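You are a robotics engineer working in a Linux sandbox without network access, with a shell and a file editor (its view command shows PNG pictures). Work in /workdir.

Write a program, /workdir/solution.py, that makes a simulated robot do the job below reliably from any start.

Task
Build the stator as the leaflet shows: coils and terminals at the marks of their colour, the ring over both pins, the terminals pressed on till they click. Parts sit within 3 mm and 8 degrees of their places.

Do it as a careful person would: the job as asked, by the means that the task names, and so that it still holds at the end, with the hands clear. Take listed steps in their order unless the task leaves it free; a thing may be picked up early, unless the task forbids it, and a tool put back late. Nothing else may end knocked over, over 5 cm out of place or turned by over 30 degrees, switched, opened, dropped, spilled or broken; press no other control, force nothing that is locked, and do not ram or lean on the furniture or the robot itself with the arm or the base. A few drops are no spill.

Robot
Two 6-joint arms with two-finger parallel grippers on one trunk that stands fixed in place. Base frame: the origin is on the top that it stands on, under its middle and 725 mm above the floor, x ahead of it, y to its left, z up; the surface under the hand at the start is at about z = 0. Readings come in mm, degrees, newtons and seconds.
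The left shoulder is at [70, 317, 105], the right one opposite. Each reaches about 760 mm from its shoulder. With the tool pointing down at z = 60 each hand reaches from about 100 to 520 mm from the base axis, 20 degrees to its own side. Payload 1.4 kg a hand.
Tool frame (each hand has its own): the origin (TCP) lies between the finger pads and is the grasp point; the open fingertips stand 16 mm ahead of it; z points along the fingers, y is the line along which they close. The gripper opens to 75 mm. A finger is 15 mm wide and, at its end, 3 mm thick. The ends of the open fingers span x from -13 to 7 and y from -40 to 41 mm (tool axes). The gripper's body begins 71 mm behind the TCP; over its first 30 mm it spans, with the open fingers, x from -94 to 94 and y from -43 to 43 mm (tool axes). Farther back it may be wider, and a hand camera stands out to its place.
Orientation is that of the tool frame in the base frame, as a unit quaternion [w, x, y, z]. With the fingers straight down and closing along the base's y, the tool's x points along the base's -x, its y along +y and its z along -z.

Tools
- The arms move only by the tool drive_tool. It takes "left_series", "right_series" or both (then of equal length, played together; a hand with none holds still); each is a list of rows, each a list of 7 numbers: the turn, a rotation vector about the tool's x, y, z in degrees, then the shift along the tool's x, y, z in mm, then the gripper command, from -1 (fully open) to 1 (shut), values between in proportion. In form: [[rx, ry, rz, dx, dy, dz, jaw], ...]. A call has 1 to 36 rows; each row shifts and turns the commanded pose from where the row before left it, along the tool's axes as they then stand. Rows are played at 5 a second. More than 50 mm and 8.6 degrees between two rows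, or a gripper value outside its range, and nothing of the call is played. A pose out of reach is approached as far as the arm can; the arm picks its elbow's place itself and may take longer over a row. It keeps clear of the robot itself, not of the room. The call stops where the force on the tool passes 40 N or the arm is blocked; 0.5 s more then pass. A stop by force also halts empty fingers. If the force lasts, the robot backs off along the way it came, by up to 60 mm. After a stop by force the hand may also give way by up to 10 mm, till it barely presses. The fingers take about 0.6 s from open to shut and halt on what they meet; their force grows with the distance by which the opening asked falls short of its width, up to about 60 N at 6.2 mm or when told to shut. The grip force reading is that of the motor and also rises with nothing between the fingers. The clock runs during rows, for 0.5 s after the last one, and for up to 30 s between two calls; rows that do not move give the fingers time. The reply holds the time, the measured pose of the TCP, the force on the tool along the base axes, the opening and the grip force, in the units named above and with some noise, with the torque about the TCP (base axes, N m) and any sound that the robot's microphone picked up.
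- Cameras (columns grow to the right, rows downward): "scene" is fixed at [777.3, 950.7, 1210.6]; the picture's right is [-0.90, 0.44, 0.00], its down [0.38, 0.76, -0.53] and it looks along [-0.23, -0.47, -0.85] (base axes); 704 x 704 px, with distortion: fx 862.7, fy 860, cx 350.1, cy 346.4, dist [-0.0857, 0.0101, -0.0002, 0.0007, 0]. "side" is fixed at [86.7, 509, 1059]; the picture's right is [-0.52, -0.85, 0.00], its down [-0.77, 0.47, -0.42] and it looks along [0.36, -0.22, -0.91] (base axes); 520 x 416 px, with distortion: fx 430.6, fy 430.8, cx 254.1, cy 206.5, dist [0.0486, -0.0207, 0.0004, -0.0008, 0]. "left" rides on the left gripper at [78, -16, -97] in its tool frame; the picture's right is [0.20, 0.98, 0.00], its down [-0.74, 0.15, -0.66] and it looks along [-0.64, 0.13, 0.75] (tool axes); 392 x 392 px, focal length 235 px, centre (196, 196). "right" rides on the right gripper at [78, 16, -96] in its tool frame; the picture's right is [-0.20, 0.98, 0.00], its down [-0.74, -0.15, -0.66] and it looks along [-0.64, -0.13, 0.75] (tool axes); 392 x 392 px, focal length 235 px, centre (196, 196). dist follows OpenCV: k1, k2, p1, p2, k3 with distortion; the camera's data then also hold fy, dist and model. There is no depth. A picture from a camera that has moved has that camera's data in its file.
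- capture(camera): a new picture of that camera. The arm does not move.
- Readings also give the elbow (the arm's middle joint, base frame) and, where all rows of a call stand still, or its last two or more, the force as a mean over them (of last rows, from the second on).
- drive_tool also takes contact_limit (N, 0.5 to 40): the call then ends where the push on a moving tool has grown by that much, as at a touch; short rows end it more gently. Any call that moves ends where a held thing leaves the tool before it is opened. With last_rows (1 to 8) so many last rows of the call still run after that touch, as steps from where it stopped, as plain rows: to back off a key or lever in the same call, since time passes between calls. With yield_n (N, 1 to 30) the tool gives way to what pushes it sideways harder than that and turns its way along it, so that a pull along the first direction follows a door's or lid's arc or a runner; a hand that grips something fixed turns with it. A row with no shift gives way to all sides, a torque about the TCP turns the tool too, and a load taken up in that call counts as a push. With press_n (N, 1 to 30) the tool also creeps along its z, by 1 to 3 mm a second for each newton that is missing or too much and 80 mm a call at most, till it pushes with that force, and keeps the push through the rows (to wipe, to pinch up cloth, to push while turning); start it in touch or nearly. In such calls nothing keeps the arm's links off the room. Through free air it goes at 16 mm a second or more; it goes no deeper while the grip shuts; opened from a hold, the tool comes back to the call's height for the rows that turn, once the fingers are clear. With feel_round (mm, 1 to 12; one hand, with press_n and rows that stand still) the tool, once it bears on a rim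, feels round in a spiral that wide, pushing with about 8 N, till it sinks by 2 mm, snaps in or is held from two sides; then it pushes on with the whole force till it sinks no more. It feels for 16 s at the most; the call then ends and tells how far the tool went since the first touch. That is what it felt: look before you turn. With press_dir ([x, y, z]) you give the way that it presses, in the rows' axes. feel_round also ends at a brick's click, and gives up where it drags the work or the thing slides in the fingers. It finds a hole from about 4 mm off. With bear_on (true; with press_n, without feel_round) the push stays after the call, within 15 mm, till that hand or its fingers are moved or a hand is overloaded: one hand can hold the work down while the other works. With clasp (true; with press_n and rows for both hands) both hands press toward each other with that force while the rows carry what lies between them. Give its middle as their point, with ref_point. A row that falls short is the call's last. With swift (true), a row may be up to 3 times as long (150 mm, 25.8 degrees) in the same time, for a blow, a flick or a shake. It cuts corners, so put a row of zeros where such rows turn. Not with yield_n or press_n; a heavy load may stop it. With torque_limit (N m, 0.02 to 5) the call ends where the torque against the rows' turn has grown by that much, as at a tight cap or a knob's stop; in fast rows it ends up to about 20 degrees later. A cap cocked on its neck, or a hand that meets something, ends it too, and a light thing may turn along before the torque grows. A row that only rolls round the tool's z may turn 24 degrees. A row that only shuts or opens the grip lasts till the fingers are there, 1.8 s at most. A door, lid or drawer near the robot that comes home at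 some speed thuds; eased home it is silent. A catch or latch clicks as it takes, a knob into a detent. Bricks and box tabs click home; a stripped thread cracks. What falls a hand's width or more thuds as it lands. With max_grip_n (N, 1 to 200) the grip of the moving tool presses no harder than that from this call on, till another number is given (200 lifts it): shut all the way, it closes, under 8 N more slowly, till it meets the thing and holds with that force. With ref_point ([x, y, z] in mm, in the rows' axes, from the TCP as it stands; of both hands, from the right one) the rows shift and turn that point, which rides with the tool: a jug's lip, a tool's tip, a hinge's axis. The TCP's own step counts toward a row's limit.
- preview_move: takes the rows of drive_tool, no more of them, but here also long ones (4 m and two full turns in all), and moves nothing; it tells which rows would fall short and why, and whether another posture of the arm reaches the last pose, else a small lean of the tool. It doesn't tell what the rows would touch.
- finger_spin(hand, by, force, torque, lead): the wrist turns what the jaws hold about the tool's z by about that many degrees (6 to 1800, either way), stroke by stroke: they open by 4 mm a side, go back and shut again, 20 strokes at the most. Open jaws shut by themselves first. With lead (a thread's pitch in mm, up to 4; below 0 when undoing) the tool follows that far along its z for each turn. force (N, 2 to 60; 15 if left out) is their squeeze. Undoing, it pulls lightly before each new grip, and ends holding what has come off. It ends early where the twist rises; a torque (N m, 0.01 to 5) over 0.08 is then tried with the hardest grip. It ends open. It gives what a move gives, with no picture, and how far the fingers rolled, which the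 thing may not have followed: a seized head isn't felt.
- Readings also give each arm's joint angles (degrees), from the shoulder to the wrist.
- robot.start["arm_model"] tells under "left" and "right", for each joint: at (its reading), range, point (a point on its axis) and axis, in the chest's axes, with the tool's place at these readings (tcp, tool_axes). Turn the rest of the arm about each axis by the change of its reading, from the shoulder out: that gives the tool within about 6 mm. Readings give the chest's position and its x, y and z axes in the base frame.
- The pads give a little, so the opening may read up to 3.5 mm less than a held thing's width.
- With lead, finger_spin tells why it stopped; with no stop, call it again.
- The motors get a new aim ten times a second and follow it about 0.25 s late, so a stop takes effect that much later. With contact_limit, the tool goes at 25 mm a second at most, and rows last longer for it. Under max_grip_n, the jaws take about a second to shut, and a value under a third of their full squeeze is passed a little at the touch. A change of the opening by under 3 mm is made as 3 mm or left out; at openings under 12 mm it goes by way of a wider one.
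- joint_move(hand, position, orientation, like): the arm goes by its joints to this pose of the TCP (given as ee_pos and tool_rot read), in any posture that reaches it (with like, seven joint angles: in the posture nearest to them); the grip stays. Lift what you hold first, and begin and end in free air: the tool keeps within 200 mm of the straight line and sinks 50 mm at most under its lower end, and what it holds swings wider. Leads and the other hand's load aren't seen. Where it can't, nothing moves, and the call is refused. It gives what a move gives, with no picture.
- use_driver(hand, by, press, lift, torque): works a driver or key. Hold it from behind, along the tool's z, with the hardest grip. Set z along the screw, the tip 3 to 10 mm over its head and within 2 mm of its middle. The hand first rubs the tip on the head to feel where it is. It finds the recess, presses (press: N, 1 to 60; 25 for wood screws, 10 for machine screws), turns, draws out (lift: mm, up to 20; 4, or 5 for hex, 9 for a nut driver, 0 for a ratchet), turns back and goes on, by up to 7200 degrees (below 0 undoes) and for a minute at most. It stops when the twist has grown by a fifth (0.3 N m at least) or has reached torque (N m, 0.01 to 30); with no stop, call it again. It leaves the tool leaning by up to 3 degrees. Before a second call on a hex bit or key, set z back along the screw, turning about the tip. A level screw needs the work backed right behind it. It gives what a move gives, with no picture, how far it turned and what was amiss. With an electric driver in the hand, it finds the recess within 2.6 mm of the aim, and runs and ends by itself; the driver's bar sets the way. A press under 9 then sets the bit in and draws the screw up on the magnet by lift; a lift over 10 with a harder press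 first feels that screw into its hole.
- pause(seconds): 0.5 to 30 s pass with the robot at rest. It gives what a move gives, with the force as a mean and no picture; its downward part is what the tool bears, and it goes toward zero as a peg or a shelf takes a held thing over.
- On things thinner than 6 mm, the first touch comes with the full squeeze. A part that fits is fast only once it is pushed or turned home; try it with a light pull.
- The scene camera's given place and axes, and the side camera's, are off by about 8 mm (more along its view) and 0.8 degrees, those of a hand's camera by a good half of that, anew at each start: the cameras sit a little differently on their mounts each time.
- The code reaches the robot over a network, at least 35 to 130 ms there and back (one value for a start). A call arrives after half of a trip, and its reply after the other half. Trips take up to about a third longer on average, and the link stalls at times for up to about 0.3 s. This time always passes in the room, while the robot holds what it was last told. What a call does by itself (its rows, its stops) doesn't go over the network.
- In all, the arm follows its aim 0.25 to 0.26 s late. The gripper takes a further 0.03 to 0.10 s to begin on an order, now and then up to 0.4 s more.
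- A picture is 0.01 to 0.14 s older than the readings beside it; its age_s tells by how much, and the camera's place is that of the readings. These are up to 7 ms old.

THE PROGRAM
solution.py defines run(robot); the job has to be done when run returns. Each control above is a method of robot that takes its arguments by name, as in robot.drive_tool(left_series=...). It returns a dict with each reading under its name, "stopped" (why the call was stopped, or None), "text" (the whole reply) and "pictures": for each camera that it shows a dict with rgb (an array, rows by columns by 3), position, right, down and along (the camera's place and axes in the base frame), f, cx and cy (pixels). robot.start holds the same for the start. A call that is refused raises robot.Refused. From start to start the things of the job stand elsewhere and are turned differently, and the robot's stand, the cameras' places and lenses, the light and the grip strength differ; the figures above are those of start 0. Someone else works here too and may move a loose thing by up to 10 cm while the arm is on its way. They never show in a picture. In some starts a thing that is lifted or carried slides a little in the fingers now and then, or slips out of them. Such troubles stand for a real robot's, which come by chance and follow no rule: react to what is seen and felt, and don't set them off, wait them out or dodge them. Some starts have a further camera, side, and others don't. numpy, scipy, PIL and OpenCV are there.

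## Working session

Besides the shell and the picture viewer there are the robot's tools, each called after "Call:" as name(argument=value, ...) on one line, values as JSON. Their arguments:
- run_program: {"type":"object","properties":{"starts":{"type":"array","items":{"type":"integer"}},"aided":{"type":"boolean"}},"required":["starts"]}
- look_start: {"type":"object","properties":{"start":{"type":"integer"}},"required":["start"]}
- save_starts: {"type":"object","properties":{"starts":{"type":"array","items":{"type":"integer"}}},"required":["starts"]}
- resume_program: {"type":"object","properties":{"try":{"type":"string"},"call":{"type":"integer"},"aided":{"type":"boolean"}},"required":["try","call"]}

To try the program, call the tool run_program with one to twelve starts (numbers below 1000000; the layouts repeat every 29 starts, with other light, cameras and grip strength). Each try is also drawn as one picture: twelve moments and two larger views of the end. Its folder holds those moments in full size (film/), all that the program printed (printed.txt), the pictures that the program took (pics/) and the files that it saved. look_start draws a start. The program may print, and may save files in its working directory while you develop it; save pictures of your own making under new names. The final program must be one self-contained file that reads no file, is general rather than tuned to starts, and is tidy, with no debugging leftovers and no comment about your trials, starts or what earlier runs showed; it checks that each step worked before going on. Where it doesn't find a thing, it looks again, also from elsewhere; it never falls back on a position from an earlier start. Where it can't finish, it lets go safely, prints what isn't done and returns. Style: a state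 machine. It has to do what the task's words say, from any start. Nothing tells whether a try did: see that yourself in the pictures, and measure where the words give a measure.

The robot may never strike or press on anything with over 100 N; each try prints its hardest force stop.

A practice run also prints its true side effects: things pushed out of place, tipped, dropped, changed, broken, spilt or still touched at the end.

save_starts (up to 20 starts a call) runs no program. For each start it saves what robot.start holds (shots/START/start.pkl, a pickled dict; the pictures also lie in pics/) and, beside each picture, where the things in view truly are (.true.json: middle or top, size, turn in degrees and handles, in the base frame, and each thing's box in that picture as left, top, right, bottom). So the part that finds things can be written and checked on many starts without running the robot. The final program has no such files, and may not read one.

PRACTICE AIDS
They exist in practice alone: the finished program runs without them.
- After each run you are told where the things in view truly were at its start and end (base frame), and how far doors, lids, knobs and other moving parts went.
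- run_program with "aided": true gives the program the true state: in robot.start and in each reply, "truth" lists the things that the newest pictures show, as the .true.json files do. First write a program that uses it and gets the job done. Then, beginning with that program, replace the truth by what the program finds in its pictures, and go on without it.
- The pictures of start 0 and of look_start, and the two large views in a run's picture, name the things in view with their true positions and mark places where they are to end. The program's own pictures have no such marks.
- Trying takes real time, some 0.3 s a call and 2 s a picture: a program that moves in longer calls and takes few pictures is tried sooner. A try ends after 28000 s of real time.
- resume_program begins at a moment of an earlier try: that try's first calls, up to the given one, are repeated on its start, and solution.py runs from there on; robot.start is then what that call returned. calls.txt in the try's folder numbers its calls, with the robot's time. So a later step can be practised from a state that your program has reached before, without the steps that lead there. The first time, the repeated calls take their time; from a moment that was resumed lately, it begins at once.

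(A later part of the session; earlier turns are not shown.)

```bash
cd /workdir && cat src/j_worker.py
```

```text
# ---------------------------------------------------------------------------------------------- moving and looking

WRISTS = np.array([turn(-lean * Y) @ turn(tilt * X) @ turn(roll * Z) @ FLIP for lean in range(-30, 61, 15)
                   for tilt in range(-40, 41, 20) for roll in range(-105, 106, 30)])
SIGHT = np.array([0, -0.28, 0.96])

# How far a part may lie from where it is thought to be in the fingers: shifts and turns in the tool's axes.
HOLD_SPREADS = {"coil": (2, 0.7, 2, 1.5, 6, 1.5), "terminal": (2, 0.7, 0.4, 0.7, 1.5, 0.7), "ring": (4, 2, 3, 3, 6, 4)}


class Trouble(Exception):
    """A step didn't work."""


class Worker:
    """An arm at the bench: it travels, looks, and takes and lets go of parts."""

    def __init__(self, arm, world):
        self.arm, self.world = arm, world
        self.held = None
        self.in_hand, self.hold_quality = np.eye(4), 0.0
        self.chance = np.random.default_rng(0)

    @property
    def load(self):
        return None if self.held is None else apply(self.in_hand, self.held.shape.edges[::12, 0])

    def drive(self, path, **options):
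        stopped = self.arm.drive(path, **options)
        if stopped:
            note("STOPPED", stopped[:110], self.arm.read("ft_force"))
        if self.held and (self.arm.width < 8 or "left the tool" in (stopped or "")):
            part, self.held = self.held, None
            part.pose = self.arm.pose @ self.in_hand
            self.world.lose(part)
            raise Trouble(f"the {part} has slipped out")
        return stopped

    def travel(self, goal):
        arm, obstacles = self.arm, Obstacles(self.world, self.held)
        if not slack(goal) > -1:
            raise Trouble("a pose is out of reach")
        arm.anchor()
        for leeway in (1, 1, 4, 8):
            path, barred = plan_path(arm, obstacles, goal, arm.span, self.load, leeway), len(arm.barred)
            if path and not self.drive(path + [goal]):
                return
            if path and len(arm.barred) == barred:
                raise Trouble("the arm was stopped on its way")
        raise Trouble("there is no clear way")

    def within_reach(self, pose):
        """The hand's pose, leaned about the foot of what it holds as little as keeps the joints off their stops."""
        points = apply(pose, front_points(self.arm.span, self.load) if self.held is None else self.load)
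        foot, axis = np.r_[points.mean(0)[:2], points[:, 2].min()], polar(1, bearing(pose[:3, 3] - self.arm.base) + 90)
        poses = np.array([shift(foot) @ turn(lean * axis) @ shift(-foot) @ pose for lean in sorted(range(-15, 16), key=abs)])
        return poses[np.minimum(slack(self.arm.joints_for(poses)), 1.5).argmax()]

    def travel_to(self, pose):
        self.travel(self.arm.joints_for(self.within_reach(pose)))

    def look(self):
        view = self.arm.look()
        if self.held:
            self.held.pose = view.hand @ self.in_hand
        return view

    def viewpoints(self, point, distance):
        """The clear postures in which the camera sees a point from that far, and the side from which it does in each."""
        arm, obstacles = self.arm, Obstacles(self.world, self.held)
        hands = shift(point) @ turn(bearing(point - arm.base) * Z) @ WRISTS @ shift(-apply(arm.eye, distance * SIGHT))
        joints, towards = arm.joints_for(hands), (hands @ arm.eye)[:, :3, 3] - point
        keep = (slack(joints) > 3) & (towards[:, 2] > 0.3 * distance) & (flying_height(arm, joints, arm.span, self.load) > CRUISE)
        if keep.any():
            sight_line = apply(arm.eye, np.linspace(20, distance - 70, 12)[:, None] * SIGHT)
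            keep[keep] = ((travel_depths(arm, obstacles, joints[keep], arm.span, self.load).max(-1) < 0)
                          & (obstacles.depth(hands[keep], sight_line, 2) < 0))
        return joints[keep], towards[keep] / distance

    def look_at(self, point, distance, side=Z):
        """Takes a picture of a point, or of the nearest that can be, from about that far and from about that side."""
        if not self.held:
            self.arm.open_to(70)
        options, handy = [], self.arm.base * [1, 1, 0] + polar(320, bearing(point - self.arm.base), point[2])
        for target in np.linspace(point, handy, 7):
            for factor in (0.75, 1, 1.25, 1.55, 1.9) * (not options):
                for joints, towards in zip(*self.viewpoints(target, factor * distance)):
                    cost = norm(joints - self.arm.aim) / 80 + (8 if side is Z else 25) * (1 - towards @ side) + 4 * abs(np.log(factor))
                    options.append((joints, cost + self.chance.uniform(0, 0.6)))
        if not options:
            raise Trouble("the camera can't get there")
        self.travel(min(options, key=lambda option: option[1])[0])
        return self.look()

    def see_housing(self, view, sigma=(8, 8, 8, 2, 2, 2), reaches=(5, 3, 2, 1.5)):
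        """The housing's pose by a view, or None."""
        view = view.among([(part.shape, part.pose) for part in self.world.parts])
        guess = self.world.housing
        for search in (False, True):
            if search:
                pose = find_housing(view, guess[:2, 3] - 170, guess[:2, 3] + 170)[1]
                guess = pose @ turn(180 * Z) if pose[:3, 0] @ guess[:3, 0] < 0 else pose
                sigma, reaches = (15, 15, 15, 4, 4, 4), (7, 5, 3, 2, 1.5)
            pose, share, length = fit_pose([(view, housing_shape())], guess, sigma, reaches)
            if share > 0.3 and length > 150 and colour_agreement(view, housing_shape(), pose) > 0.4:
                return pose
        return None

    def see_ring(self, view, ring, housing):
        """The pose of the ring on the housing by a view; it has some play on its pins."""
        view = view.among([(part.shape, part.pose) for part in self.world.parts if part.kind == "terminal"])
        place = housing @ shift(COIL_TOP * Z)
        found = refined(view, replace(ring, pose=place), (1, 1, 1, 0.5, 0.5, 1), (3, 2, 1.5))
        other = seek_ring(view, place)
        note("ring", found.quality, other.quality, difference(other.pose, place))
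        if other.sure and other.quality > 1.3 * found.quality and norm(other.place[:2] - place[:2, 3]) > 2.5:
            ring.pose, ring.placed, ring.detail = self.world.housing @ inverse(housing) @ other.pose, False, 0.0
            raise Trouble("the ring has left its place")
        return found.pose if found.sure else place

    def learn(self, view, housing):
        """Takes a sighting of the housing into the arm's calibration."""
        self.arm.sightings.append((view.joints, inverse(view.pose) @ housing))
        self.world.housing = self.arm.calibrate(self.world.housing)
        self.arm.placed(view)

    def line(self, pose, mm=12, shake=False, **options):
        """Moves the hand straight to a pose. Returns why it stopped early, or None."""
        arm, pose = self.arm, self.within_reach(pose)
        start = arm.hand_pose(arm.aim)
        count = int(norm(pose[:3, 3] - start[:3, 3]) / mm) + 1
        path = list(arm.joints_for(np.array([between(start, pose, (row + 1) / count) for row in range(count)])))
        if not slack(np.array(path)).min() > -2:
            raise Trouble("a pose is out of reach")
        return self.drive(path[:-1] + shaken(path[-1]) if shake else path, **options)

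    def lift(self, height, **options):
        """Moves the hand straight up or down, as far as the arm allows."""
        arm = self.arm
        steps = np.linspace(0, height, int(abs(height) / 8) + 2)[1:]
        path = arm.joints_for(np.array([raised(arm.hand_pose(arm.aim), step) for step in steps]))
        self.drive(list(itertools.takewhile(lambda joints: slack(joints) > -1, path)) or [arm.aim], **options)

    def settle(self, pose, tolerance=0.9):
        """Brings the hand to a pose in free air, as closely as the joints' friction allows."""
        arm, pose = self.arm, self.within_reach(pose)
        for _ in range(3):
            if self.line(pose, shake=True):
                raise Trouble("the hand was stopped")
            arm.aim, arm.adrift = arm.aim + 0.8 * (arm.joints - arm.aim), True
            note("  settle", difference(arm.pose, pose))
            if norm(difference(arm.pose, pose)[:3] * [1, 1, 0.5]) < tolerance:
                break

    def lower(self, pose):
        """Lowers the hand to a pose, and makes up for what it falls short."""
        aim = pose
        for _ in range(3):
            stopped = self.line(aim, 6, contact_limit=10)
            gap = difference(pose, self.arm.pose)[:3]
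            note("  lower", -gap, self.arm.read("ft_force"))
            if stopped and gap[2] < -4.5:
                raise Trouble("something is under the fingers")
            if stopped or norm(gap * [0.6, 0.6, 1]) < 1.1:
                break
            aim = shift(gap) @ aim

    def inspect(self, view, part):
        self.world.observe(view, part)
        if part not in self.world.parts:
            raise Trouble(f"the {part} isn't where it was")

    def look_closely(self, part):
        side = polar(0.6, self.chance.uniform(0, 360), 0.8) if part.failures % 3 == 2 else Z
        self.inspect(self.look_at(part.place, 125 + 1.5 * part.shape.radius, side), part)

    def hover(self, part, goals):
        """Brings the open hand over a part until the plan for it stands. Returns the move, or None if there is none."""
        arm, move = self.arm, None
        for attempt in range(6):
            move = plan_move(self.world, arm, part, goals, favourite=move and move.grasp)
            if move is None:
                return None
            gap = difference(raised(move.hand, HOVER), arm.hand_pose(arm.aim))
            note("take", part, part.place, part.pose[2, :3], bearing(part.pose[:3, 0]), part.quality, part.evidence, "grasp", grasps_of(part.kind).index(move.grasp), move.goal, move.cost, gap)
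            if attempt and norm(gap[:3]) < 12 and norm(gap[3:]) < 14:
                return move
            arm.open_to(move.grasp.opening + 16)
            self.travel_to(raised(move.hand, HOVER))
            self.inspect(self.look(), part)
        raise Trouble(f"the {part} can't be made out")

    def take(self, part, move):
        """Grips a part from the hover and lifts it."""
        arm, grasp = self.arm, move.grasp
        arm.open_to(grasp.opening)
        self.settle(raised(move.hand, 18), 2.5)
        self.lower(move.hand)
        arm.grip(0)
        note("shut", arm.width, arm.read("grasp_force"), arm.read("ft_force"))
        if not -4.5 < arm.width - grasp.width < 2.5:
            self.let_go(grasp.opening)
            raise Trouble(f"the {part} isn't gripped")
        gap = apply(inverse(arm.pose), move.hand[:3, 3]) * [1, 0, 1]
        self.held, self.in_hand, self.hold_quality = part, shift(gap) @ inverse(grasp.pose), 0.0
        self.lift(HOVER + 8)
        self.check_hold(self.look())
        note("in hand", difference(self.in_hand, inverse(grasp.pose)))

    def check_hold(self, view):
        """Measures how the held part lies in the hand; if it has slid or swung about the fingertips, it is sought more widely."""
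        part, own = self.held, view.moved(inverse(view.hand))

        def fitted(pose, spread=1.0, reaches=(6, 4, 2.5, 1.5)):
            return refined(own, replace(part, pose=pose), spread * np.array(HOLD_SPREADS[part.kind]), reaches, 10)

        def outline(pose):
            return own.project(apply(pose, part.shape.corners))

        found = max(fitted(self.in_hand, reaches=(3, 2, 1.5)), fitted(self.in_hand), key=lambda fit: fit.quality)
        turned = right_way_round(own, found, found)
        if turned.pose[:3, 2] @ found.pose[:3, 2] < 0:
            self.in_hand, part.evidence, found = turned.pose, turned.evidence, fitted(turned.pose)
            note("FLIPPED", part.evidence)
        slides = [turn(angle * Y) for angle in (15, -15, 32, -32)] + [shift(5 * way) for way in (Z, X, -X)]
        slides += [turn(angle * Z) for angle in (4, -4, 8, -8) if part.kind == "ring"]
        for slide in slides:
            other = fitted(shift(10 * Z) @ slide @ shift(-10 * Z) @ self.in_hand, 1.5)
            moved = norm(outline(other.pose) - outline(self.in_hand), axis=1).mean() > 2.5
            found = other if moved and other.quality > max(1.3 * found.quality + 10, 0.55 * self.hold_quality) else found
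        note("hold", found.quality, difference(found.pose, self.in_hand), self.arm.width)
        if found.quality:
            self.in_hand, self.hold_quality = found.pose, max(self.hold_quality, found.quality)
        part.pose = view.hand @ self.in_hand

    def correct_range(self, rise):
        """Where a touch has told that the held part is higher than thought, shifts it along the camera's line of sight."""
        ray = self.in_hand[:3, 3] - self.arm.eye[:3, 3]
        self.in_hand = shift(ray * np.clip(rise, -6, 6) / (self.arm.pose[2, :3] @ ray)) @ self.in_hand

    def touch_down(self, pose, beyond):
        """Lowers the hand until it touches, at about that pose. A stop well above it may be the joints' friction."""
        for limit in (5, 8, 12):
            stopped = self.line(raised(pose, -beyond), 3, contact_limit=limit)
            note("  down", bool(stopped), difference(self.arm.pose, pose))
            if not stopped or self.arm.pose[2, 3] < pose[2, 3] + 3:
                break

    def drag(self, part):
        """Rakes a part away from where it can't be gripped."""
        arm = self.arm
        arm.open_to(0)
        for attempt in range(2):
            plan = plan_drag(self.world, arm, part)
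            if plan is None:
                raise Trouble(f"there is no way to take the {part}")
            hand, stroke = plan
            note("drag", part, part.place, stroke, hand[:3, 3], arm.joints_for(hand))
            self.travel_to(raised(hand, HOVER))
            if not attempt:
                self.inspect(self.look(), part)
        self.settle(raised(hand, 22), 2.5)
        self.lower(hand)
        count = int(norm(stroke) / 30) + 1
        for _ in range(count):
            if self.line(shift(stroke / count + (hand - arm.pose)[2, 3] * Z) @ arm.hand_pose(arm.aim), 5, contact_limit=20):
                break
            note("  raked", difference(arm.pose, hand), arm.read("ft_force"))
        self.line(shift(-4 * stroke / norm(stroke) + 4 * Z) @ arm.hand_pose(arm.aim))
        self.lift(HOVER)
        part.pose, part.detail = shift(stroke) @ part.pose, 0.0
        self.world.observe(self.look_at(part.place - stroke / 4, 170 + part.shape.radius), part)

    def push_down(self, point, force):
        """Presses on a point with the nearly shut fingertips."""
        arm, obstacles = self.arm, Obstacles(self.world)
        hands = shift(point) @ spin(2, np.arange(0, 360, 15.0)) @ FLIP @ shift([-0.6, 0, -16])
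        joints = np.nan_to_num(arm.joints_for(hands))
        depths = np.maximum(arm_depth(arm, obstacles, joints, 7, 1), self_depth(arm, joints) + 10).clip(-10)
        hand = hands[(depths + norm(joints - arm.aim, axis=1) / 50 + 100 * (slack(joints) < 4)).argmin()]
        arm.open_to(7)
        self.travel_to(raised(hand, 30))
        self.settle(raised(hand, 12))
        self.touch_down(hand, -1)
        self.press(force, 12)
        note("pushed", difference(arm.pose, hand), arm.clicks)
        self.lift(HOVER + 8)

    def carry(self, pose, **options):
        """Moves the held part straight to a pose."""
        return self.line(pose @ inverse(self.in_hand), **options)

    def press(self, force, rows, **options):
        """Presses straight down for as long as that many rows take, and eases off. Returns why it stopped early, or None."""
        arm = self.arm
        down = (-arm.pose[2, :3]).tolist()
        stopped = self.drive([arm.aim] * rows, press_n=force, press_dir=down, **options)
        note("  bearing", arm.pose[2, 3], arm.read("ft_force"))
        if force > 5:
            self.drive([arm.aim] * 10, press_n=1, press_dir=down)
            note("  eased", arm.pose[2, 3], arm.read("ft_force"))
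        return stopped

    def let_go(self, width):
        """Opens the fingers and lifts them clear."""
        arm = self.arm
        if self.held:
            self.held.pose, self.held = arm.pose @ self.in_hand, None
        arm.grip(width)
        note("  opened", arm.pose[2, 3], arm.read("ft_force"))
        self.lift(HOVER)
        note("  lifted", arm.pose[2, 3])
```

```bash
cd /workdir && cat src/i_planning.py
```

```text
# ---------------------------------------------------------------------------------------------- planning


def skin(corners, spacing):
    """Points along the edges of a block."""
    return Shape([(corners, DARK)], spacing).edges[:, 0]


def tube(start, end, radius):
    start, end = np.array(start, float), np.array(end, float)
    across = np.linalg.svd([end - start])[2][1:]
    rim = np.array([polar(radius, angle)[:2] for angle in range(0, 360, 45)]) @ across
    return (np.linspace(start, end, int(norm(end - start) / 22) + 2)[:, None] + rim).reshape(-1, 3)


@lru_cache(None)
def tip_points(width):
    return np.vstack([skin(corners, 3) for corners, _ in finger_shape(width).blocks[::3]])


@lru_cache(None)
def hand_points(width):
    """The hand without its fingertips, with the camera on its stalk on either side."""
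    fins = [skin(corners, 10) for index, (corners, _) in enumerate(finger_shape(width).blocks) if index % 3]
    heels = [skin(box(-92, 8, side * width / 2, side * (width / 2 + 25), -70, -51), 14) for side in (-1, 1)]
    return np.vstack([*fins, *heels, skin(box(-96, 14, -46, 46, -101, -64), 14), tube([-44, 0, -100], [-44, 0, -190], 34),
                      tube([-10, 0, -135], [70, 0, -105], 14), tube([78, -30, -100], [78, 30, -100], 20)])


LINK_POINTS = {2: tube([0, 0, 0], [245, 0, 60], 40), 3: tube([0, 0, 20], [0, 0, -95], 40)}

# The robot keeps balls about its hand (middle and radius in the left tool's frame) off the cores of its foot, shoulder and upper arm
# (middle and half size in their own frames).
HAND_BALLS = np.array([[78, -16, -122, 57], [0, 37, -4, 49], [0, -40, 1, 45], [-3, 51, -61, 52], [-6, -43, -58, 60], [-53, 0, -66, 101]])
BODY_CORES = np.array([[[1, -1, -94], [4, 73, 31]], [[4, -4, -2], [24, 0, 7]], [[-8, 5, 146], [17, 0, 134]]])


def self_depth(arm, joints, load=None):
    """How deep the hand and the points of its load dip into the arm's own room; barred postures count as such too."""
    links, mirror = link_poses(arm.base, joints), [1, np.sign(arm.base[1]), 1]
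    balls = np.c_[HAND_BALLS[:, :3] * mirror, HAND_BALLS[:, 3]]
    balls = balls if load is None else np.vstack([balls, np.c_[load, np.full(len(load), 40)]])
    depths = [20 - 4 * norm((joints - barred) * [1, 1, 1, 0.5, 0.5, 0.3], axis=-1) for barred in arm.barred]
    for frame, (middle, half) in zip((shift(arm.base), *links), BODY_CORES):
        poses = shift(-middle * mirror) @ inverse(frame) @ links[-1] @ TOOL
        local = balls[:, :3] @ np.swapaxes(poses[..., :3, :3], -1, -2) + poses[..., None, :3, 3]
        depths.append((balls[:, 3] - norm((abs(local) - half).clip(0), axis=-1)).max(-1))
    return np.max(depths, 0)


def arm_depth(arm, obstacles, joints, width, level):
    """How deep the arm without its fingertips dips into the obstacles."""
    links = link_poses(arm.base, joints)
    depths = [obstacles.depth(links[link], own, 3) + 10 for link, own in LINK_POINTS.items()]
    return np.max([*depths, obstacles.depth(arm.hand_pose(joints), hand_points(round(width)), level) + 3 * level], 0)


def front_points(width, load):
    return np.vstack([tip_points(round(width))[::3], *([] if load is None else [load])])


def travel_depths(arm, obstacles, joints, width, load):
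    """How deep the arm and the points of its load dip into each of the margins that are kept in travel, along the last axis."""
    hand, links, front, rest = arm.hand_pose(joints), link_poses(arm.base, joints), front_points(width, load), hand_points(round(width))
    depths = [obstacles.depth(hand, points, level) + 14 for points in (front, rest) for level in (1, 2, 3)]
    depths += [obstacles.depth(links[link], own, 3) + 14 for link, own in LINK_POINTS.items()]
    return np.stack([*depths, self_depth(arm, joints, load) + 18], -1)


def flying_height(arm, joints, width, load):
    upward = arm.hand_pose(joints)[..., 2, :]
    return (upward[..., :3] @ front_points(width, load).T).min(-1) + upward[..., 3]


# A height that clears even the parts that aren't known, and the shoulder, elbow and wrist angles of some high postures.
CRUISE = 68
FOLDS = np.array([[-14, 106, 84], [4, 88, 84], [-15, 85, 70], [-10, 60, 80]])


def plan_path(arm, obstacles, goal, width, load, leeway):
    """A path of joint angles to the goal that is as clear as its ends but for the leeway, or None."""
    start = arm.aim
    ends = np.array([start, goal])
    end_depths, end_heights = travel_depths(arm, obstacles, ends, width, load).clip(0), flying_height(arm, ends, width, load)
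    end_places = arm.hand_pose(ends)[:, None, :2, 3]

    @lru_cache(None)
    def clear(a, b):
        line = np.linspace(stops[a], stops[b], int(abs(stops[b] - stops[a]) @ [0.7, 0.7, 0.7, 0.5, 0.5, 0.2]) + 2)
        slopes = end_heights[:, None] + 0.5 * norm(arm.hand_pose(line)[:, :2, 3] - end_places, axis=-1) - 5
        return ((flying_height(arm, line, width, load) > slopes.min(0).clip(None, CRUISE)).all()
                and (travel_depths(arm, obstacles, line, width, load) < np.maximum(end_depths[0] * (a == 0), end_depths[1] * (b == 1)) + leeway).all())

    def lifted(joints):
        straight = [arm.joints_for(raised(arm.hand_pose(joints), height)) for height in (25, 55, 90)]
        return straight + [joints - [0, *lift, 0, 0] for lift in ([4, 2, 0], [10, 4, -4], [18, 8, -5])]

    stops = [start, goal, *lifted(start), *lifted(goal)]
    stops += [np.array([end[0], *fold, 0, roll]) for end in (start, goal) for fold in FOLDS for roll in (end[5], (start[5] + goal[5]) / 2)]
    stops = stops[:2] + [joints for joints in stops[2:] if slack(joints) > 1]
    queue, done = [(0, 0, [0])], set()
    while queue:
        _, length, path = heapq.heappop(queue)
        last = path[-1]
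        if last not in done and (last == 0 or clear(path[-2], last)):
            if last == 1:
                return [stops[index] for index in path[1:]]
            done.add(last)
            for index in set(range(len(stops))) - done:
                step, rest = (norm((stops[index] - stops[other]) * [1, 1, 1, 1, 1, 0.5]) for other in (last, 1))
                heapq.heappush(queue, (length + step + 3 + rest, length + step + 3, path + [index]))
    return None


@dataclass(eq=False)
class Grasp:
    """The hand's pose in a part's frame, the part's width there, and what speaks against it."""
    pose: np.ndarray
    width: float
    cost: float
    final: bool

    @property
    def opening(self):
        return round(self.width + 14)


def pinches(point, closing, towards, leans, depth, width, cost=0.0, final=()):
    """Grasps that shut along closing on a point, depth from the fingertips; they point at towards, leaned about closing."""
    grasps = []
    for lean, flip in itertools.product(leans, (1, -1)):
        pose = shift(point)
        along = apply(turn(lean * np.array(closing)), towards)
        pose[:3, :3] = np.transpose([np.cross(flip * np.array(closing), along), flip * np.array(closing), along])
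        grasps.append(Grasp(pose @ shift([-0.6, 0, depth - 16]), width, cost, lean in final))
    return grasps


@lru_cache(None)
def grasps_of(kind):
    if kind == "terminal":
        return (pinches([0, 0, 0.5], Y, -Z, (0, 12), 4.5, 15, final=(0, 12))
                + pinches([0, 0, 0.5], Y, -Z, (45, 50, 55, 65, 75, 90, 105, 115, 125, 135), 3.5, 15)
                + pinches([0, 0, 0], Z, -X, (0,), 4, 28, 2))
    if kind == "ring":
        return [grasp for angle in range(-240, 91, 15) if not 30 < angle % 360 < 150
                for grasp in pinches(polar(51, angle, 6.5), polar(1, angle), -Z, (0, -15, 15, -28, 28, -40, 40), 4, 22,
                                     abs(angle + 75) / 40, (0, -15, 15) if abs(angle + 75) < 50 else ())]
    around = range(-180, 180, 15)
    return (pinches([-5.2, 0, 21.5], X, -Z, range(-60, 61, 10), 5, 18.6, final=(-10, 0, 10))
            + pinches([3.1, 0, 20.5], Y, -Z, range(-40, 41, 10), 5, 28.8, 1.5)
            + pinches([0, 0, 4], X, -Z, [lean for lean in around if 40 < abs(lean) < 140], 5, 35, 1)
            + pinches([9, 0, 4], Y, -Z, [lean for lean in around if 40 < abs(lean) < 140], 5, 32.6, 1)
            + pinches([-5.2, 0, -21.5], X, Z, range(-45, 46, 15), 4, 18.6, 1))


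HOVER = 32


def grasp_costs(arm, obstacles, poses, grasps, spare=14):
    """What it costs to have each grasp on a part in each pose, with the fingers spare mm wider; infinite where it can't be."""
    hands = poses[:, None] @ np.array([grasp.pose for grasp in grasps])
    leans = np.degrees(np.arccos(np.clip(-hands[..., 2, 2], -1, 1)))
    costs = (leans / 35) ** 2 + 20 * ramp(abs(hands[..., 2, 1]), 0.3, 0.7) + [grasp.cost for grasp in grasps]
    costs[(leans > 80) | (abs(hands[..., 2, 1]) > 0.7)] = np.inf
    some = np.isfinite(costs)
    joints, room, crowding = np.zeros((*costs.shape, 6)), np.zeros(costs.shape), np.zeros(costs.shape)
    joints[some], hovering = arm.joints_for(hands[some]), arm.joints_for(raised(hands[some], HOVER))
    room[some] = np.minimum(slack(joints[some]), slack(hovering) + 1)
    crowding[some] = np.maximum(self_depth(arm, joints[some]), self_depth(arm, hovering))
    costs += np.where((room > 3) & (crowding < 8), ramp(room, 10, 3) + 10 * ramp(crowding, -25, 8) ** 3, np.inf)
    widths = np.array([round(grasp.width + spare) for grasp in grasps])
    for width in set(widths):
        some = np.isfinite(costs) & (widths == width)
        if some.any():
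            tips = [obstacles.depth(hands[some], tip_points(width), level) for level in (0, 1, 2)]
            rest = [arm_depth(arm, obstacles, joints[some], width, level) for level in (1, 2)]
            costs[some] += np.where((tips[0] > 1) | (rest[0] > 0), np.inf, 2 * (tips[1] > 1) + 0.5 * (tips[2] > 1) + 3 * (rest[1] > 0))
    return costs


@dataclass
class Move:
    """Take a part with a grasp, the hand at a pose, and bring it to the goal of that index, or else to a stop on the way."""
    grasp: Grasp
    hand: np.ndarray
    pose: np.ndarray
    goal: int
    cost: float


def handiness(world, arm, obstacles, part):
    """For each cell of the bench, the room that a part has there, its distance from the arm, and how handy the place is."""
    reach = norm(world.cells[..., :2] - arm.base[:2], axis=-1)
    standing = cv2.resize(obstacles.maps[0], reach.shape[::-1], interpolation=cv2.INTER_AREA) > 1
    room = GROUND_CELL * cv2.distanceTransform(world.bare() & ~standing, cv2.DIST_L2, 5) - (80 if part.kind == "ring" else 26)
    return room, reach, np.minimum(room, 70) + np.minimum(world.inland(), 180) / 3 - abs(reach - 320) / 5


def free_spots(world, arm, obstacles, part, count=6):
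    """Bare places within easy reach where a part can be set down, spread over the bench."""
    room, reach, merit = handiness(world, arm, obstacles, part)
    swing = np.degrees(np.arctan2(*(world.cells[..., k] - arm.base[k] for k in (1, 0))))
    merit -= norm(world.cells - world.housing[:3, 3], axis=-1) / 12
    merit[(room < 10) | (reach < 200) | (reach > 480) | (abs(swing) > 125)] = -np.inf
    spots = []
    while len(spots) < count and np.isfinite(merit.max()):
        spots.append(world.cells.reshape(-1, 3)[merit.argmax()])
        merit[norm(world.cells - spots[-1], axis=-1) < 70] = -np.inf
    return spots


def plan_move(world, arm, part, goals, detours=True, favourite=None):
    """The first move of the cheapest way, with two stops at most, to bring a part to one of the goal poses; or None."""
    obstacles, grasps = Obstacles(world, part), grasps_of(part.kind)
    alike = part.pose @ spin(2, np.arange(0, 360, 10.0) if part.kind == "terminal" else np.zeros(1))
    starts = grasp_costs(arm, obstacles, alike, grasps)
    hands = alike[:, None] @ np.array([grasp.pose for grasp in grasps])
    starts += np.arccos(np.clip(hands[..., :3, 0] @ arm.pose[:3, 0], -1, 1)) / 20
    start = starts.min(0) + [1.5 * (part.failed_grasps.count(grasp) - (grasp is favourite)) for grasp in grasps]
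    ends = grasp_costs(arm, obstacles, goals, grasps, 5) + [0 if grasp.final else np.inf for grasp in grasps]
    goal, grasp = np.unravel_index((start + ends).argmin(), ends.shape)
    pose, cost = goals[goal], start[grasp] + ends[goal, grasp]
    spots = free_spots(world, arm, obstacles, part) if detours and cost > 5 and np.isfinite(start.min()) else []
    if spots:
        ups = {"coil": [Z, *([] if part.pose[2, 2] > 0.9 else [part.pose[2, :3], X])], "terminal": [[0.16, 0, 1], X], "ring": [Z]}[part.kind]
        stops = np.array([[resting(part.shape, up, spot, range(0, 360, 20)) for spot in spots] for up in ups])
        leaving = grasp_costs(arm, obstacles, stops.reshape(-1, 4, 4), grasps) + 2
        taking = leaving.reshape(*stops.shape[:3], -1).copy()
        if part.kind == "terminal":
            taking[0] = taking[0].min(1, keepdims=True)
        taking = taking.reshape(leaving.shape)
        onward = (taking + ends.min(0)).min(1)
        onward = np.minimum(onward, (taking + (leaving + onward[:, None]).min(0)).min(1))
        totals = start + leaving + onward[:, None]
        if totals.min() < cost:
            stop, grasp = np.unravel_index(totals.argmin(), totals.shape)
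            goal, pose, cost = None, stops.reshape(-1, 4, 4)[stop], totals.min()
    return Move(grasps[grasp], hands[starts[:, grasp].argmin(), grasp], pose, goal, cost) if np.isfinite(cost) else None


def plan_rest(world, arm, part, grasp):
    """A move that sets the held part down on a bare place, or None."""
    obstacles = Obstacles(world, part)
    ups = [up for group in RESTS[part.kind] for up in group] + [part.pose[2, :3] * [1, 1, 0]] * (part.kind == "terminal")
    stops = [resting(part.shape, up, spot, range(0, 360, 20)) for spot in free_spots(world, arm, obstacles, part) for up in ups if norm(up) > 0.5]
    if stops:
        stops = np.vstack(stops)
        costs = grasp_costs(arm, obstacles, stops, [grasp], 6)[:, 0] + 2 * (1 - stops[:, 2, 2])
        if np.isfinite(costs.min()):
            return Move(grasp, None, stops[costs.argmin()], None, costs.min())
    return None


RAKES = np.array([turn(yaw * Z) @ turn(-lean * Y) @ turn(roll * Z) @ FLIP @ shift([-0.6, 0, -16])
                  for lean in (*range(-20, 30, 10), *range(30, 67, 4)) for roll in range(-90, 91, 30) for yaw in (-10, 0, 10)])


def plan_stroke(arm, obstacles, others, part, stroke):
    """The hand's pose behind a part from which the shut fingertips can make the stroke, or None."""
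    away = -stroke / norm(stroke)
    crest = part.place * [1, 1, 0] - 40 * (part.kind == "ring") * away
    steps = np.arange(4, 41, 3)
    hands = np.vstack([shift(crest + step * away) @ turn(bearing(part.place - arm.base) * Z) @ RAKES for step in steps])
    hands[:, 2, 3] += obstacles.depth(hands, tip_points(0), 1).clip(0) + 3.5
    tips, shifts = (hands @ [0.6, 0, 16, 1])[:, 2], np.array([shift(share * stroke) for share in (0, 0.5, 1)])
    joints = arm.joints_for(shifts[:, None] @ hands)
    keep = (slack(joints).min(0) > 1.5) & (self_depth(arm, joints).max(0) < -4) & (tips < apply(part.pose, part.shape.middles)[:, 2].min() + 11)
    if keep.any():
        keep[keep] = (arm_depth(arm, obstacles, joints[0, keep], 0, 1) < 0) & (arm_depth(arm, others, joints[1:, keep], 0, 1).max(0) < 0)
    costs = np.where(keep, tips + abs(np.repeat(steps, len(RAKES)) - 26) / 12 + 6 * (1 + hands[:, 2, 2]), np.inf)
    return hands[costs.argmin()] if keep.any() else None


def plan_drag(world, arm, part):
    """The hand's pose and the stroke that rake a part to a handier place, or None."""
    obstacles, others = Obstacles(world), Obstacles(world, part)
    _, reach, merit = handiness(world, arm, others, part)
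    merit -= 2 * (abs(reach - 350) - 130).clip(0)
    strokes = []
    for angle in bearing(part.place - arm.base) + np.arange(0, 360, 15):
        steps = np.array([polar(length, angle) for length in range(20, 121 if part.kind == "ring" else 71, 10)])
        depths = others.depth(np.array([shift(step) @ part.pose for step in steps]), part.shape.edges[::6, 0], 1)
        steps = steps[:np.argmax(np.r_[depths, 99] > 5)]
        if len(steps):
            gains = at_cells(merit, part.place + steps) - at_cells(merit, part.place)
            strokes += [(gains.max(), steps[gains.argmax()])] if gains.max() > 0 else []
    for _, stroke in sorted(strokes, key=lambda item: -item[0]):
        hand = plan_stroke(arm, obstacles, others, part, stroke)
        if hand is not None:
            return hand, stroke
    return None


def slot_pose(slot, lift=0.0):
    """A coil's pose in the housing's frame."""
    return turn(30 * slot * Z) @ shift([52.6, 0, FLOOR + 25.5 + lift])


def post_pose(colour, lift=0.0):
    """A terminal's pose in the ring's frame."""
    return shift(polar(51, POSTS[colour], POST_TOP - COIL_TOP + 2 + lift))


def idle_blocks(arm):
    links = link_poses(arm.base, arm.aim)
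    points = {0: tube([0, 0, -105], [10, 0, 0], 48), 1: tube([0, 0, 0], [0, 0, 264], 42), **LINK_POINTS}
    return [apply(links[link], own) for link, own in points.items()] + [apply(arm.hand_pose(arm.aim), hand_points(40))]
```

```bash
cd /workdir && cat src/e_kinematics.py src/f_arm.py src/h_world.py
```

```text
# ---------------------------------------------------------------------------------------------- kinematics

LOWEST = np.array([-148, -88, 2, -88, -88, -118.0])
HIGHEST = np.array([148, 118, 175, 88, 88, 118.0])
JOINT_AXES = (2, 1, 1, 1, 0, 2)
JOINT_ZEROS = (0, 0, 90, 90, 0, 0)
LINKS = ([20, 0, 0], [0, 0, 264], [245, 0, 60], [0, 0, -74], [0, 0, 0])
FLIP = np.diag([-1.0, 1, -1, 1])
TOOL = FLIP @ shift([44, 0, 166.3])
MASSES = ((1, 1.5, [0, 0, 132]), (2, 1.0, [122, 0, 30]), (3, 0.45, [0, 0, -37]), (4, 0.4, [0, 0, 0]), (5, 0.7, [-5, 0, -70]))


def spin(axis, angles):
    """Turns about one coordinate axis, for any array of angles."""
    angles = np.radians(angles)
    poses = np.tile(np.eye(4), (*np.shape(angles), 1, 1))
    a, b = (axis + 1) % 3, (axis + 2) % 3
    poses[..., a, a] = poses[..., b, b] = np.cos(angles)
    poses[..., b, a], poses[..., a, b] = np.sin(angles), -np.sin(angles)
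    return poses


def link_poses(base, joints):
    poses = [np.eye(4)]
    for k, offset in enumerate((base, *LINKS)):
        poses.append(poses[-1] @ shift(offset) @ spin(JOINT_AXES[k], joints[..., k] - JOINT_ZEROS[k]))
    return poses[1:]


def tool_pose(base, joints):
    return link_poses(base, joints)[-1] @ TOOL


def solve_joints(base, poses):
    """The joint angles that give tool poses, not a number where the arm is too short."""
    wrist = shift(-base) @ poses @ inverse(TOOL)
    swing = np.degrees(np.arctan2(wrist[..., 1, 3], wrist[..., 0, 3]))
    wrist = spin(2, -swing) @ wrist
    pitch = np.arctan2(wrist[..., 0, 2], wrist[..., 2, 2])
    x = wrist[..., 0, 3] - LINKS[3][2] * np.sin(pitch) - LINKS[0][0]
    z = wrist[..., 2, 3] - LINKS[3][2] * np.cos(pitch)
    upper, fore = norm(LINKS[1]), norm(LINKS[2])
    cosine = (x ** 2 + z ** 2 - upper ** 2 - fore ** 2) / (2 * upper * fore)
    bend = np.arccos(np.where(abs(cosine) <= 1, cosine, np.nan))
    shoulder = np.arctan2(x, z) - np.arctan2(fore * np.sin(bend), upper + fore * cosine)
    elbow = bend + np.arctan2(LINKS[2][2], LINKS[2][0])
    rest = [shoulder, elbow, pitch + np.pi - shoulder - elbow, np.arcsin(np.clip(-wrist[..., 1, 2], -1, 1)),
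            np.arctan2(wrist[..., 1, 0], wrist[..., 1, 1])]
    return np.stack([swing, *np.degrees(rest)], -1)


def slack(joints):
    """How many degrees the joints stay from their nearest limit; the elbow's lies short of the straight arm, where it is unsteady."""
    room = np.minimum(joints - LOWEST, HIGHEST - joints)
    room[..., 2] = np.minimum(room[..., 2], joints[..., 2] - 29)
    return np.nan_to_num(room.min(-1), nan=-99)


def gravity_torques(base, joints):
    links = link_poses(base, joints)
    torques = np.zeros(np.shape(joints))
    for link, mass, middle in MASSES:
        place = (links[link] @ [*middle, 1])[..., :3]
        for k in range(1, link + 1):
            lever = np.cross(links[k][..., :3, JOINT_AXES[k]], place - links[k][..., :3, 3])
            torques[..., k] -= 0.00981 * mass * lever[..., 2]
    return torques
# ---------------------------------------------------------------------------------------------- the arm

# What makes the camera lie elsewhere than it is read: the joints' offsets, their sag per N m, the camera's seat, the stand's tilt.
USUAL_ERRORS = np.r_[0, 0, 0, 0, 0, 0, 0, 0.05, 0.09, 0.45, 0.7, 0, 0, 0, 0, 0, 0, 0, 0, -0.75]
ERROR_SPREAD = np.r_[0.3, 2, 2, 2, 2, 2, 0.01, 0.05, 0.07, 0.3, 0.3, 0.01, 5, 5, 5, 0.4, 0.4, 0.4, 0.25, 0.4]


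class Arm:
    """One arm with its camera. It is driven by joint angles as the motors read them, and learns where these truly lead."""

    def __init__(self, robot, side):
        self.robot, self.side = robot, side
        self.base = np.array([60, 300.0 if side == "left" else -300.0, 105])
        self.reply = robot.start
        self.aim = self.joints
        self.jaw = -1.0
        self.mount = inverse(tool_pose(self.base, self.joints)) @ stated_pose(robot.start["pictures"][side])
        self.eye = self.mount
        self.errors = USUAL_ERRORS
        self.sightings, self.barred = [], []
        self.clicks = 0
        self.adrift = False

    def read(self, name):
        return np.array(self.reply[f"{self.side}_{name}"], float)

    @property
    def joints(self):
        pose = shift(self.read("ee_pos"))
        pose[:3, :3] = Rotation.from_quat(np.roll(self.read("tool_rot"), -1)).as_matrix()
        return solve_joints(self.base, pose)

    @property
    def width(self):
        return float(self.read("width"))

    @property
    def span(self):
        """The opening for which the fingers need room in the rows to come."""
        return max(self.width, 37.6 * (1 - self.jaw))

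    @property
    def pose(self):
        return self.hand_pose(self.joints)

    def camera_pose(self, joints, errors=None, torques=None):
        errors = self.errors if errors is None else errors
        torques = gravity_torques(self.base, joints) if torques is None else torques
        return self.tilt(errors) @ tool_pose(self.base, joints + errors[:6] + errors[6:12] * torques) @ nudge(self.mount, errors[12:18])

    def tilt(self, errors):
        return shift(self.base) @ turn([*errors[18:20], 0]) @ shift(-self.base)

    def hand_pose(self, joints):
        return self.camera_pose(joints) @ inverse(self.eye)

    def joints_for(self, poses):
        true = solve_joints(self.base, inverse(self.tilt(self.errors)) @ poses @ self.eye @ inverse(nudge(self.mount, self.errors[12:18])))
        return true - self.errors[:6] - self.errors[6:12] * gravity_torques(self.base, true - self.errors[:6])

    def look(self):
        picture = self.robot.capture(camera=self.side)["pictures"][self.side]
        view = View(picture)
        view.joints, view.width = solve_joints(self.base, view.pose @ inverse(self.mount)), self.width
        return self.placed(view)

    def placed(self, view):
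        """A view of this arm's camera, placed by what is known now."""
        view.pose = self.camera_pose(view.joints)
        view.hand = view.pose @ inverse(self.eye)
        view.bodies = [(finger_shape(round(view.width)), view.hand), (gripper_shape(), view.hand)]
        return view

    def calibrate(self, housing):
        """Fits the errors and the level housing's pose to the sightings, which are (joints, housing as the camera saw it)."""
        joints, seen = map(np.array, zip(*self.sightings))
        torques = gravity_torques(self.base, joints)
        rim = shift(RIM * Z)

        def moved(values):
            return nudge(housing, np.array([*values[20:22], 0, 0, 0, values[22]]))

        def misses(values):
            gaps = inverse(moved(values) @ rim) @ self.camera_pose(joints, values[:20], torques) @ seen @ rim
            turns = Rotation.from_matrix(gaps[:, :3, :3]).as_rotvec(degrees=True)
            return np.r_[gaps[:, :3, 3].ravel() / 0.5, turns.ravel() / 0.25, (values[:20] - USUAL_ERRORS) / ERROR_SPREAD]

        values = least_squares(misses, np.r_[self.errors, 0, 0, 0], loss="soft_l1", f_scale=2, x_scale="jac", max_nfev=30).x
        self.errors = values[:20]
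        return moved(values)

    def calibrate_fingers(self, views):
        """Finds the fingers in the camera's pictures."""
        shots = [(view.among([]), finger_shape(round(view.width, 1))) for view in views]
        span = np.arange(-14, 14.1, 1.5)
        offsets = grid(span, span, span[::2]).reshape(-1, 3) @ self.mount[:3, :3].T
        scores = 0
        for view, shape in shots:
            view.pose, view.bodies = self.mount, [(gripper_shape(), shift(14 * Z))]
            points, _, normals, materials, _ = visible_edges(view, shape, np.eye(4))
            outline = np.flatnonzero((materials == NOTHING).any(1))[::4]
            outward = (normals * np.where(materials[:, :1] == DARK, 1, -1))[outline]
            light = cv2.GaussianBlur(np.log(view.rgb.max(-1) + 20), (0, 0), 2)
            slope = sample(np.dstack(np.gradient(light)[::-1]), view.project(points[outline] + offsets[:, None]))
            scores = scores + np.clip((slope * outward).sum(-1), -0.03, 0.08).mean(1)
        fingers, share, _ = fit_pose(shots, shift(offsets[scores.argmax()]), [5, 5, 5, 0.4, 0.4, 0.4], (4, 3, 2, 1.5), np.eye(4))
        self.eye = inverse(fingers) @ self.mount
        return share

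    def drive(self, path, mm=40, **options):
        """Plays a path of joint angles, in rows of at most mm. Returns why it stopped early, or None."""
        aims = [self.aim]
        for goal in path:
            line = tool_pose(self.base, np.linspace(aims[-1], goal, 9))
            steps = np.array([difference(b, a) for a, b in zip(line, line[1:])])
            count = int(8 * max(norm(steps[:, :3], axis=1).max() / mm, norm(steps[:, 3:], axis=1).max() / 8.2)) + 1
            aims += list(np.linspace(aims[-1], goal, count + 1)[1:])
        for first in range(0, len(aims) - 1, 36):
            stopped = self.play(np.array(aims[first:first + 37]), options)
            if stopped:
                return stopped
        return None

    def play(self, aims, options):
        """Plays one call's rows from the first aim on, unless the robot would keep its arm from one of them."""
        poses = tool_pose(self.base, aims)
        rows = [[*rotation_vector(move).tolist(), *move[:3, 3].tolist(), self.jaw] for move in inverse(poses[:-1]) @ poses[1:]]
        series = {f"{self.side}_series": rows}
        short = np.ptp(aims, axis=0).max() > 3 and re.search(r"fall short: row (\d+)", self.robot.preview_move(**series)["text"])
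        if short:
            self.barred.append(aims[int(short[1])])
            return "a posture is barred"
        self.reply = self.robot.drive_tool(**series, **options)
        lines = self.reply["text"].splitlines()
        self.clicks += any("snap" in line or "click" in line for line in lines if line.startswith("heard"))
        stopped = self.reply["stopped"] or next((line for line in lines if "out of reach" in line), None)
        self.aim = aims[-1]
        if stopped or "press_n" in options:
            self.aim, self.adrift = self.joints, True
        if stopped and "row's line" in stopped:
            line = np.linspace(aims[:-1], aims[1:], 20).reshape(-1, 6)
            self.aim = line[norm(tool_pose(self.base, line)[:, :3, 3] - self.read("ee_pos"), axis=1).argmin()]
        return stopped

    def anchor(self):
        """Rows go on from the robot's own aim. Where that isn't known exactly, a move to the spot sets it anew."""
        if self.adrift:
            pose = tool_pose(self.base, self.aim)
            with suppress(self.robot.Refused):
                self.reply = self.robot.joint_move(hand=self.side, position=pose[:3, 3].tolist(), like=self.read("joint angles").tolist(),
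                                                   orientation=np.roll(Rotation.from_matrix(pose[:3, :3]).as_quat(), 1).tolist())
                self.adrift = False

    def open_to(self, width):
        """Sets the opening for the rows to come."""
        self.jaw = float(np.clip(1 - width / 37.6, -1, 1))

    def grip(self, width):
        self.open_to(width)
        self.drive([self.aim] * 4)


def shaken(joints, rows=8):
    """A path that trembles about joint angles less and less, which frees the joints from their friction."""
    return [joints + np.array([1, 1, -1, 1, -1, 1]) * (1 - row / rows) * (-1) ** row for row in range(rows + 1)]
# ---------------------------------------------------------------------------------------------- the bench

MAP_LOW, MAP_HIGH = np.array([-400, -1152]), np.array([1008, 1152])
GROUND_CELL, HEIGHT_CELL = 8, 2


class World:
    """What is known of the bench: housing, leaflet, parts, the idle arm, and where the top is bare."""

    def __init__(self):
        self.housing = self.leaflet = self.stand = None
        self.parts, self.lost = [], []
        self.idle_arm = []
        cells = grid(*(np.arange(low, high, GROUND_CELL) + GROUND_CELL / 2 for low, high in zip(MAP_LOW, MAP_HIGH)))
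        self.cells = np.dstack([cells, np.zeros(cells.shape[:2])])
        self.seen, self.green, self.blue, self.detail = np.zeros((4, *cells.shape[:2]), np.float32)

    def bodies(self, *but):
        fixed = [(housing_shape(), self.housing), (pins_shape(), self.housing), (leaflet_shape(6), self.leaflet)]
        return [body for body in fixed if body[1] is not None] + [(part.shape, part.pose) for part in self.parts if part not in but]

    def loose(self, kind, colour=None):
        return [part for part in self.parts if part.kind == kind and not part.placed and colour in (None, part.colour)]

    def observe(self, view, focus=None, held=None):
        """Brings the loose parts and the map of the top up to date. The part in focus is judged afresh."""
        for part in [part for part in self.parts if not part.placed and part is not held]:
            own, scale = view.among(self.bodies(part)), view.scale(part.place)
            shown = own.shows(apply(part.pose, part.shape.edges[::8, 0]), 4).mean()
            if shown > 0.25 if part is focus else shown > 0.8 and scale > max(0.6, 0.8 * part.detail * part.sure):
                self.update(part, self.track(own, part, part is focus or scale > 1.2 * part.detail))
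        tried = []
        while True:
            own = view.among(self.bodies())
            spots = colour_spots(own.among([(labels_shape(), self.housing)]))
            found = None if tried or any(part.kind == "ring" for part in self.parts) else identify_ring(own, spots)
            spots = [spot for spot in spots if all(norm(spot[1] - pixel) > 6 for pixel in tried)]
            if not found and spots:
                tried.append(spots[0][1])
                found = identify(own, *spots[0])
            if found:
                self.add(grounded(own, right_way_round(own, found)))
            elif not spots:
                break
        self.map_ground(own)
        self.parts = [part for part in self.parts if part.sure or at_cells(self.inland(), part.place) > 0]

    @staticmethod
    def track(view, part, afresh):
        poses = [nudge(part.pose, np.array([0, 0, 0, 0, 0, yaw])) for yaw in (0, -8, 8)]
        found = [refined(view, replace(part, pose=match(view, part.shape, poses, 12)[0][1]))]
        if (afresh or not found[0].sure) and part.kind != "ring" and view.inside(view.project(part.place)):
            other = identify(view, part.colour, view.project(part.place))
            found += [other] if other and other.quality > 1.1 * found[0].quality else []
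        return grounded(view, right_way_round(view, found[-1], part)) if found[-1].quality else None

    def update(self, part, found):
        if found:
            part.sure = found.sure or part.sure and found.kind == part.kind and norm(found.place - part.place) < 15
            part.kind, part.pose, part.detail, part.quality, part.evidence = found.kind, found.pose, found.detail, found.quality, found.evidence
        else:
            self.lose(part)

    def lose(self, part):
        self.parts.remove(part)
        if part.sure:
            self.lost.append(part.place)

    def add(self, found):
        """Takes in a part, unless a better sighting stands in its place."""
        rivals = [part for part in self.parts if part.shape.distance(apply(inverse(part.pose) @ found.pose, found.shape.middles)).min() < 0
                  or found.shape.distance(apply(inverse(found.pose) @ part.pose, part.shape.middles)).min() < 0]
        if -12 < found.place[2] < 120 and all(not part.placed and part.quality < found.quality for part in rivals):
            self.parts = [part for part in self.parts if part not in rivals] + [found]
            if found.kind == "ring":
                self.forget_ground(found.place, found.shape.radius + 15)

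    def map_ground(self, view):
        looks = sample(np.dstack([view.likeness[..., TABLE], view.likeness[..., BLUE], view.uncovered()]), view.project(self.cells))
        offsets = self.cells - view.pose[:3, 3]
        detail = looks[..., 2] * view.focal[0] * np.sqrt(abs(offsets[..., 2]) / norm(offsets, axis=-1) ** 3)
        self.detail = np.maximum(self.detail, detail)
        self.seen += detail ** 3
        self.green += detail ** 3 * looks[..., 0]
        self.blue += detail ** 3 * looks[..., 1]

    def forget_ground(self, place, radius):
        near = norm(self.cells[..., :2] - place[:2], axis=-1) < radius
        self.seen[near] = self.green[near] = self.blue[near] = 0

    def ground_heights(self):
        """Trays and plates count as low steps; a blue bin, and wide stretches not yet seen, as high ones."""
        def patches(mask):
            return cv2.morphologyEx(np.uint8(mask & (self.seen > 0.01)), cv2.MORPH_OPEN, np.ones((4, 4)), borderValue=0)

        clutter = patches(self.green < 0.3 * self.seen)
        tall = cv2.dilate(patches(self.blue > 0.5 * self.seen), np.ones((5, 5)))
        unseen = cv2.morphologyEx(np.uint8(self.seen <= 0.01), cv2.MORPH_OPEN, np.ones((15, 15)))
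        return np.max([12 * clutter, 80 * tall, 60 * unseen], 0).astype(np.float32)

    def bare(self):
        return cv2.medianBlur(np.uint8((self.seen > 0.01) & (self.green > 0.5 * self.seen)), 3)

    def inland(self):
        """For each cell, how far it lies within the outline of what was seen of the top."""
        top, bare = np.zeros(self.seen.shape, np.uint8), cv2.findNonZero(self.bare())
        if bare is not None:
            cv2.fillConvexPoly(top, cv2.convexHull(bare), 1)
        return GROUND_CELL * cv2.distanceTransform(top, cv2.DIST_L2, 5).clip(0, 100)


def at_cells(values, places):
    """What a map of the ground's cells holds at places."""
    columns, rows = (((places[..., k] - MAP_LOW[k]) // GROUND_CELL).astype(int).clip(0, size - 1) for k, size in enumerate(values.shape[::-1]))
    return values[rows, columns]


class Obstacles:
    """The heights of all that stands on the bench, grown sideways by three margins."""

    MARGINS = (2, 8, 16)

    def __init__(self, world, *but):
        heights = cv2.resize(world.ground_heights(), None, None, *[GROUND_CELL / HEIGHT_CELL] * 2, cv2.INTER_NEAREST)
        blocks = [apply(pose, corners) for shape, pose in world.bodies(*but) if pose is not world.leaflet for corners, _ in shape.blocks]
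        blocks += [apply(world.housing, box(-100, 100, -100, 100, 0, 10)), apply(world.housing, box(-82, 82, -82, 82, 0, FLOOR))]
        blocks += [cylinder(53, 0, 47), cylinder(40, 0, 110), cylinder(28, 0, 900), *world.idle_arm]
        if world.leaflet is None:
            ahead = shift(world.housing[:3, 3]) @ turn(bearing(world.housing[:3, 3] - world.stand) * Z)
            blocks += [apply(ahead, box(90, 600, -600, 600, 0, 280))]
        else:
            blocks += [apply(world.leaflet, box(-200, 10 - 0.58 * z, -218, 218, 0, z + 20)) for z in range(0, 270, 20)]
        for corners in sorted(map(np.array, blocks), key=lambda corners: corners[:, 2].max()):
            outline = cv2.convexHull(np.int32(16 * ((corners[:, :2] - MAP_LOW) / HEIGHT_CELL - 0.5)))
            x, y, columns, rows = cv2.boundingRect(outline // 16)
            window = heights[max(y, 0):max(y + rows + 1, 0), max(x, 0):max(x + columns + 1, 0)]
            if window.size:
                layer = cv2.fillConvexPoly(np.zeros_like(window), outline - [16 * max(x, 0), 16 * max(y, 0)], corners[:, 2].max(), shift=4)
                np.maximum(window, layer, out=window)
        self.maps = [heights] + [cv2.dilate(heights, cv2.getStructuringElement(cv2.MORPH_ELLIPSE, (margin + 1,) * 2))
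                                 for margin in self.MARGINS]

    def depth(self, poses, points, level):
        """For each pose, how deep its points dip into the heights at worst; below zero they are clear."""
        world = np.float32(poses[..., :3, :3]) @ np.float32(points.T) + np.float32(poses[..., :3, 3:])
        columns, rows = (((world[..., k, :] - MAP_LOW[k]) / HEIGHT_CELL).astype(int).clip(0, size - 1)
                         for k, size in enumerate(self.maps[level].shape[::-1]))
        return (self.maps[level][rows, columns] - world[..., 2, :]).max(-1)
```

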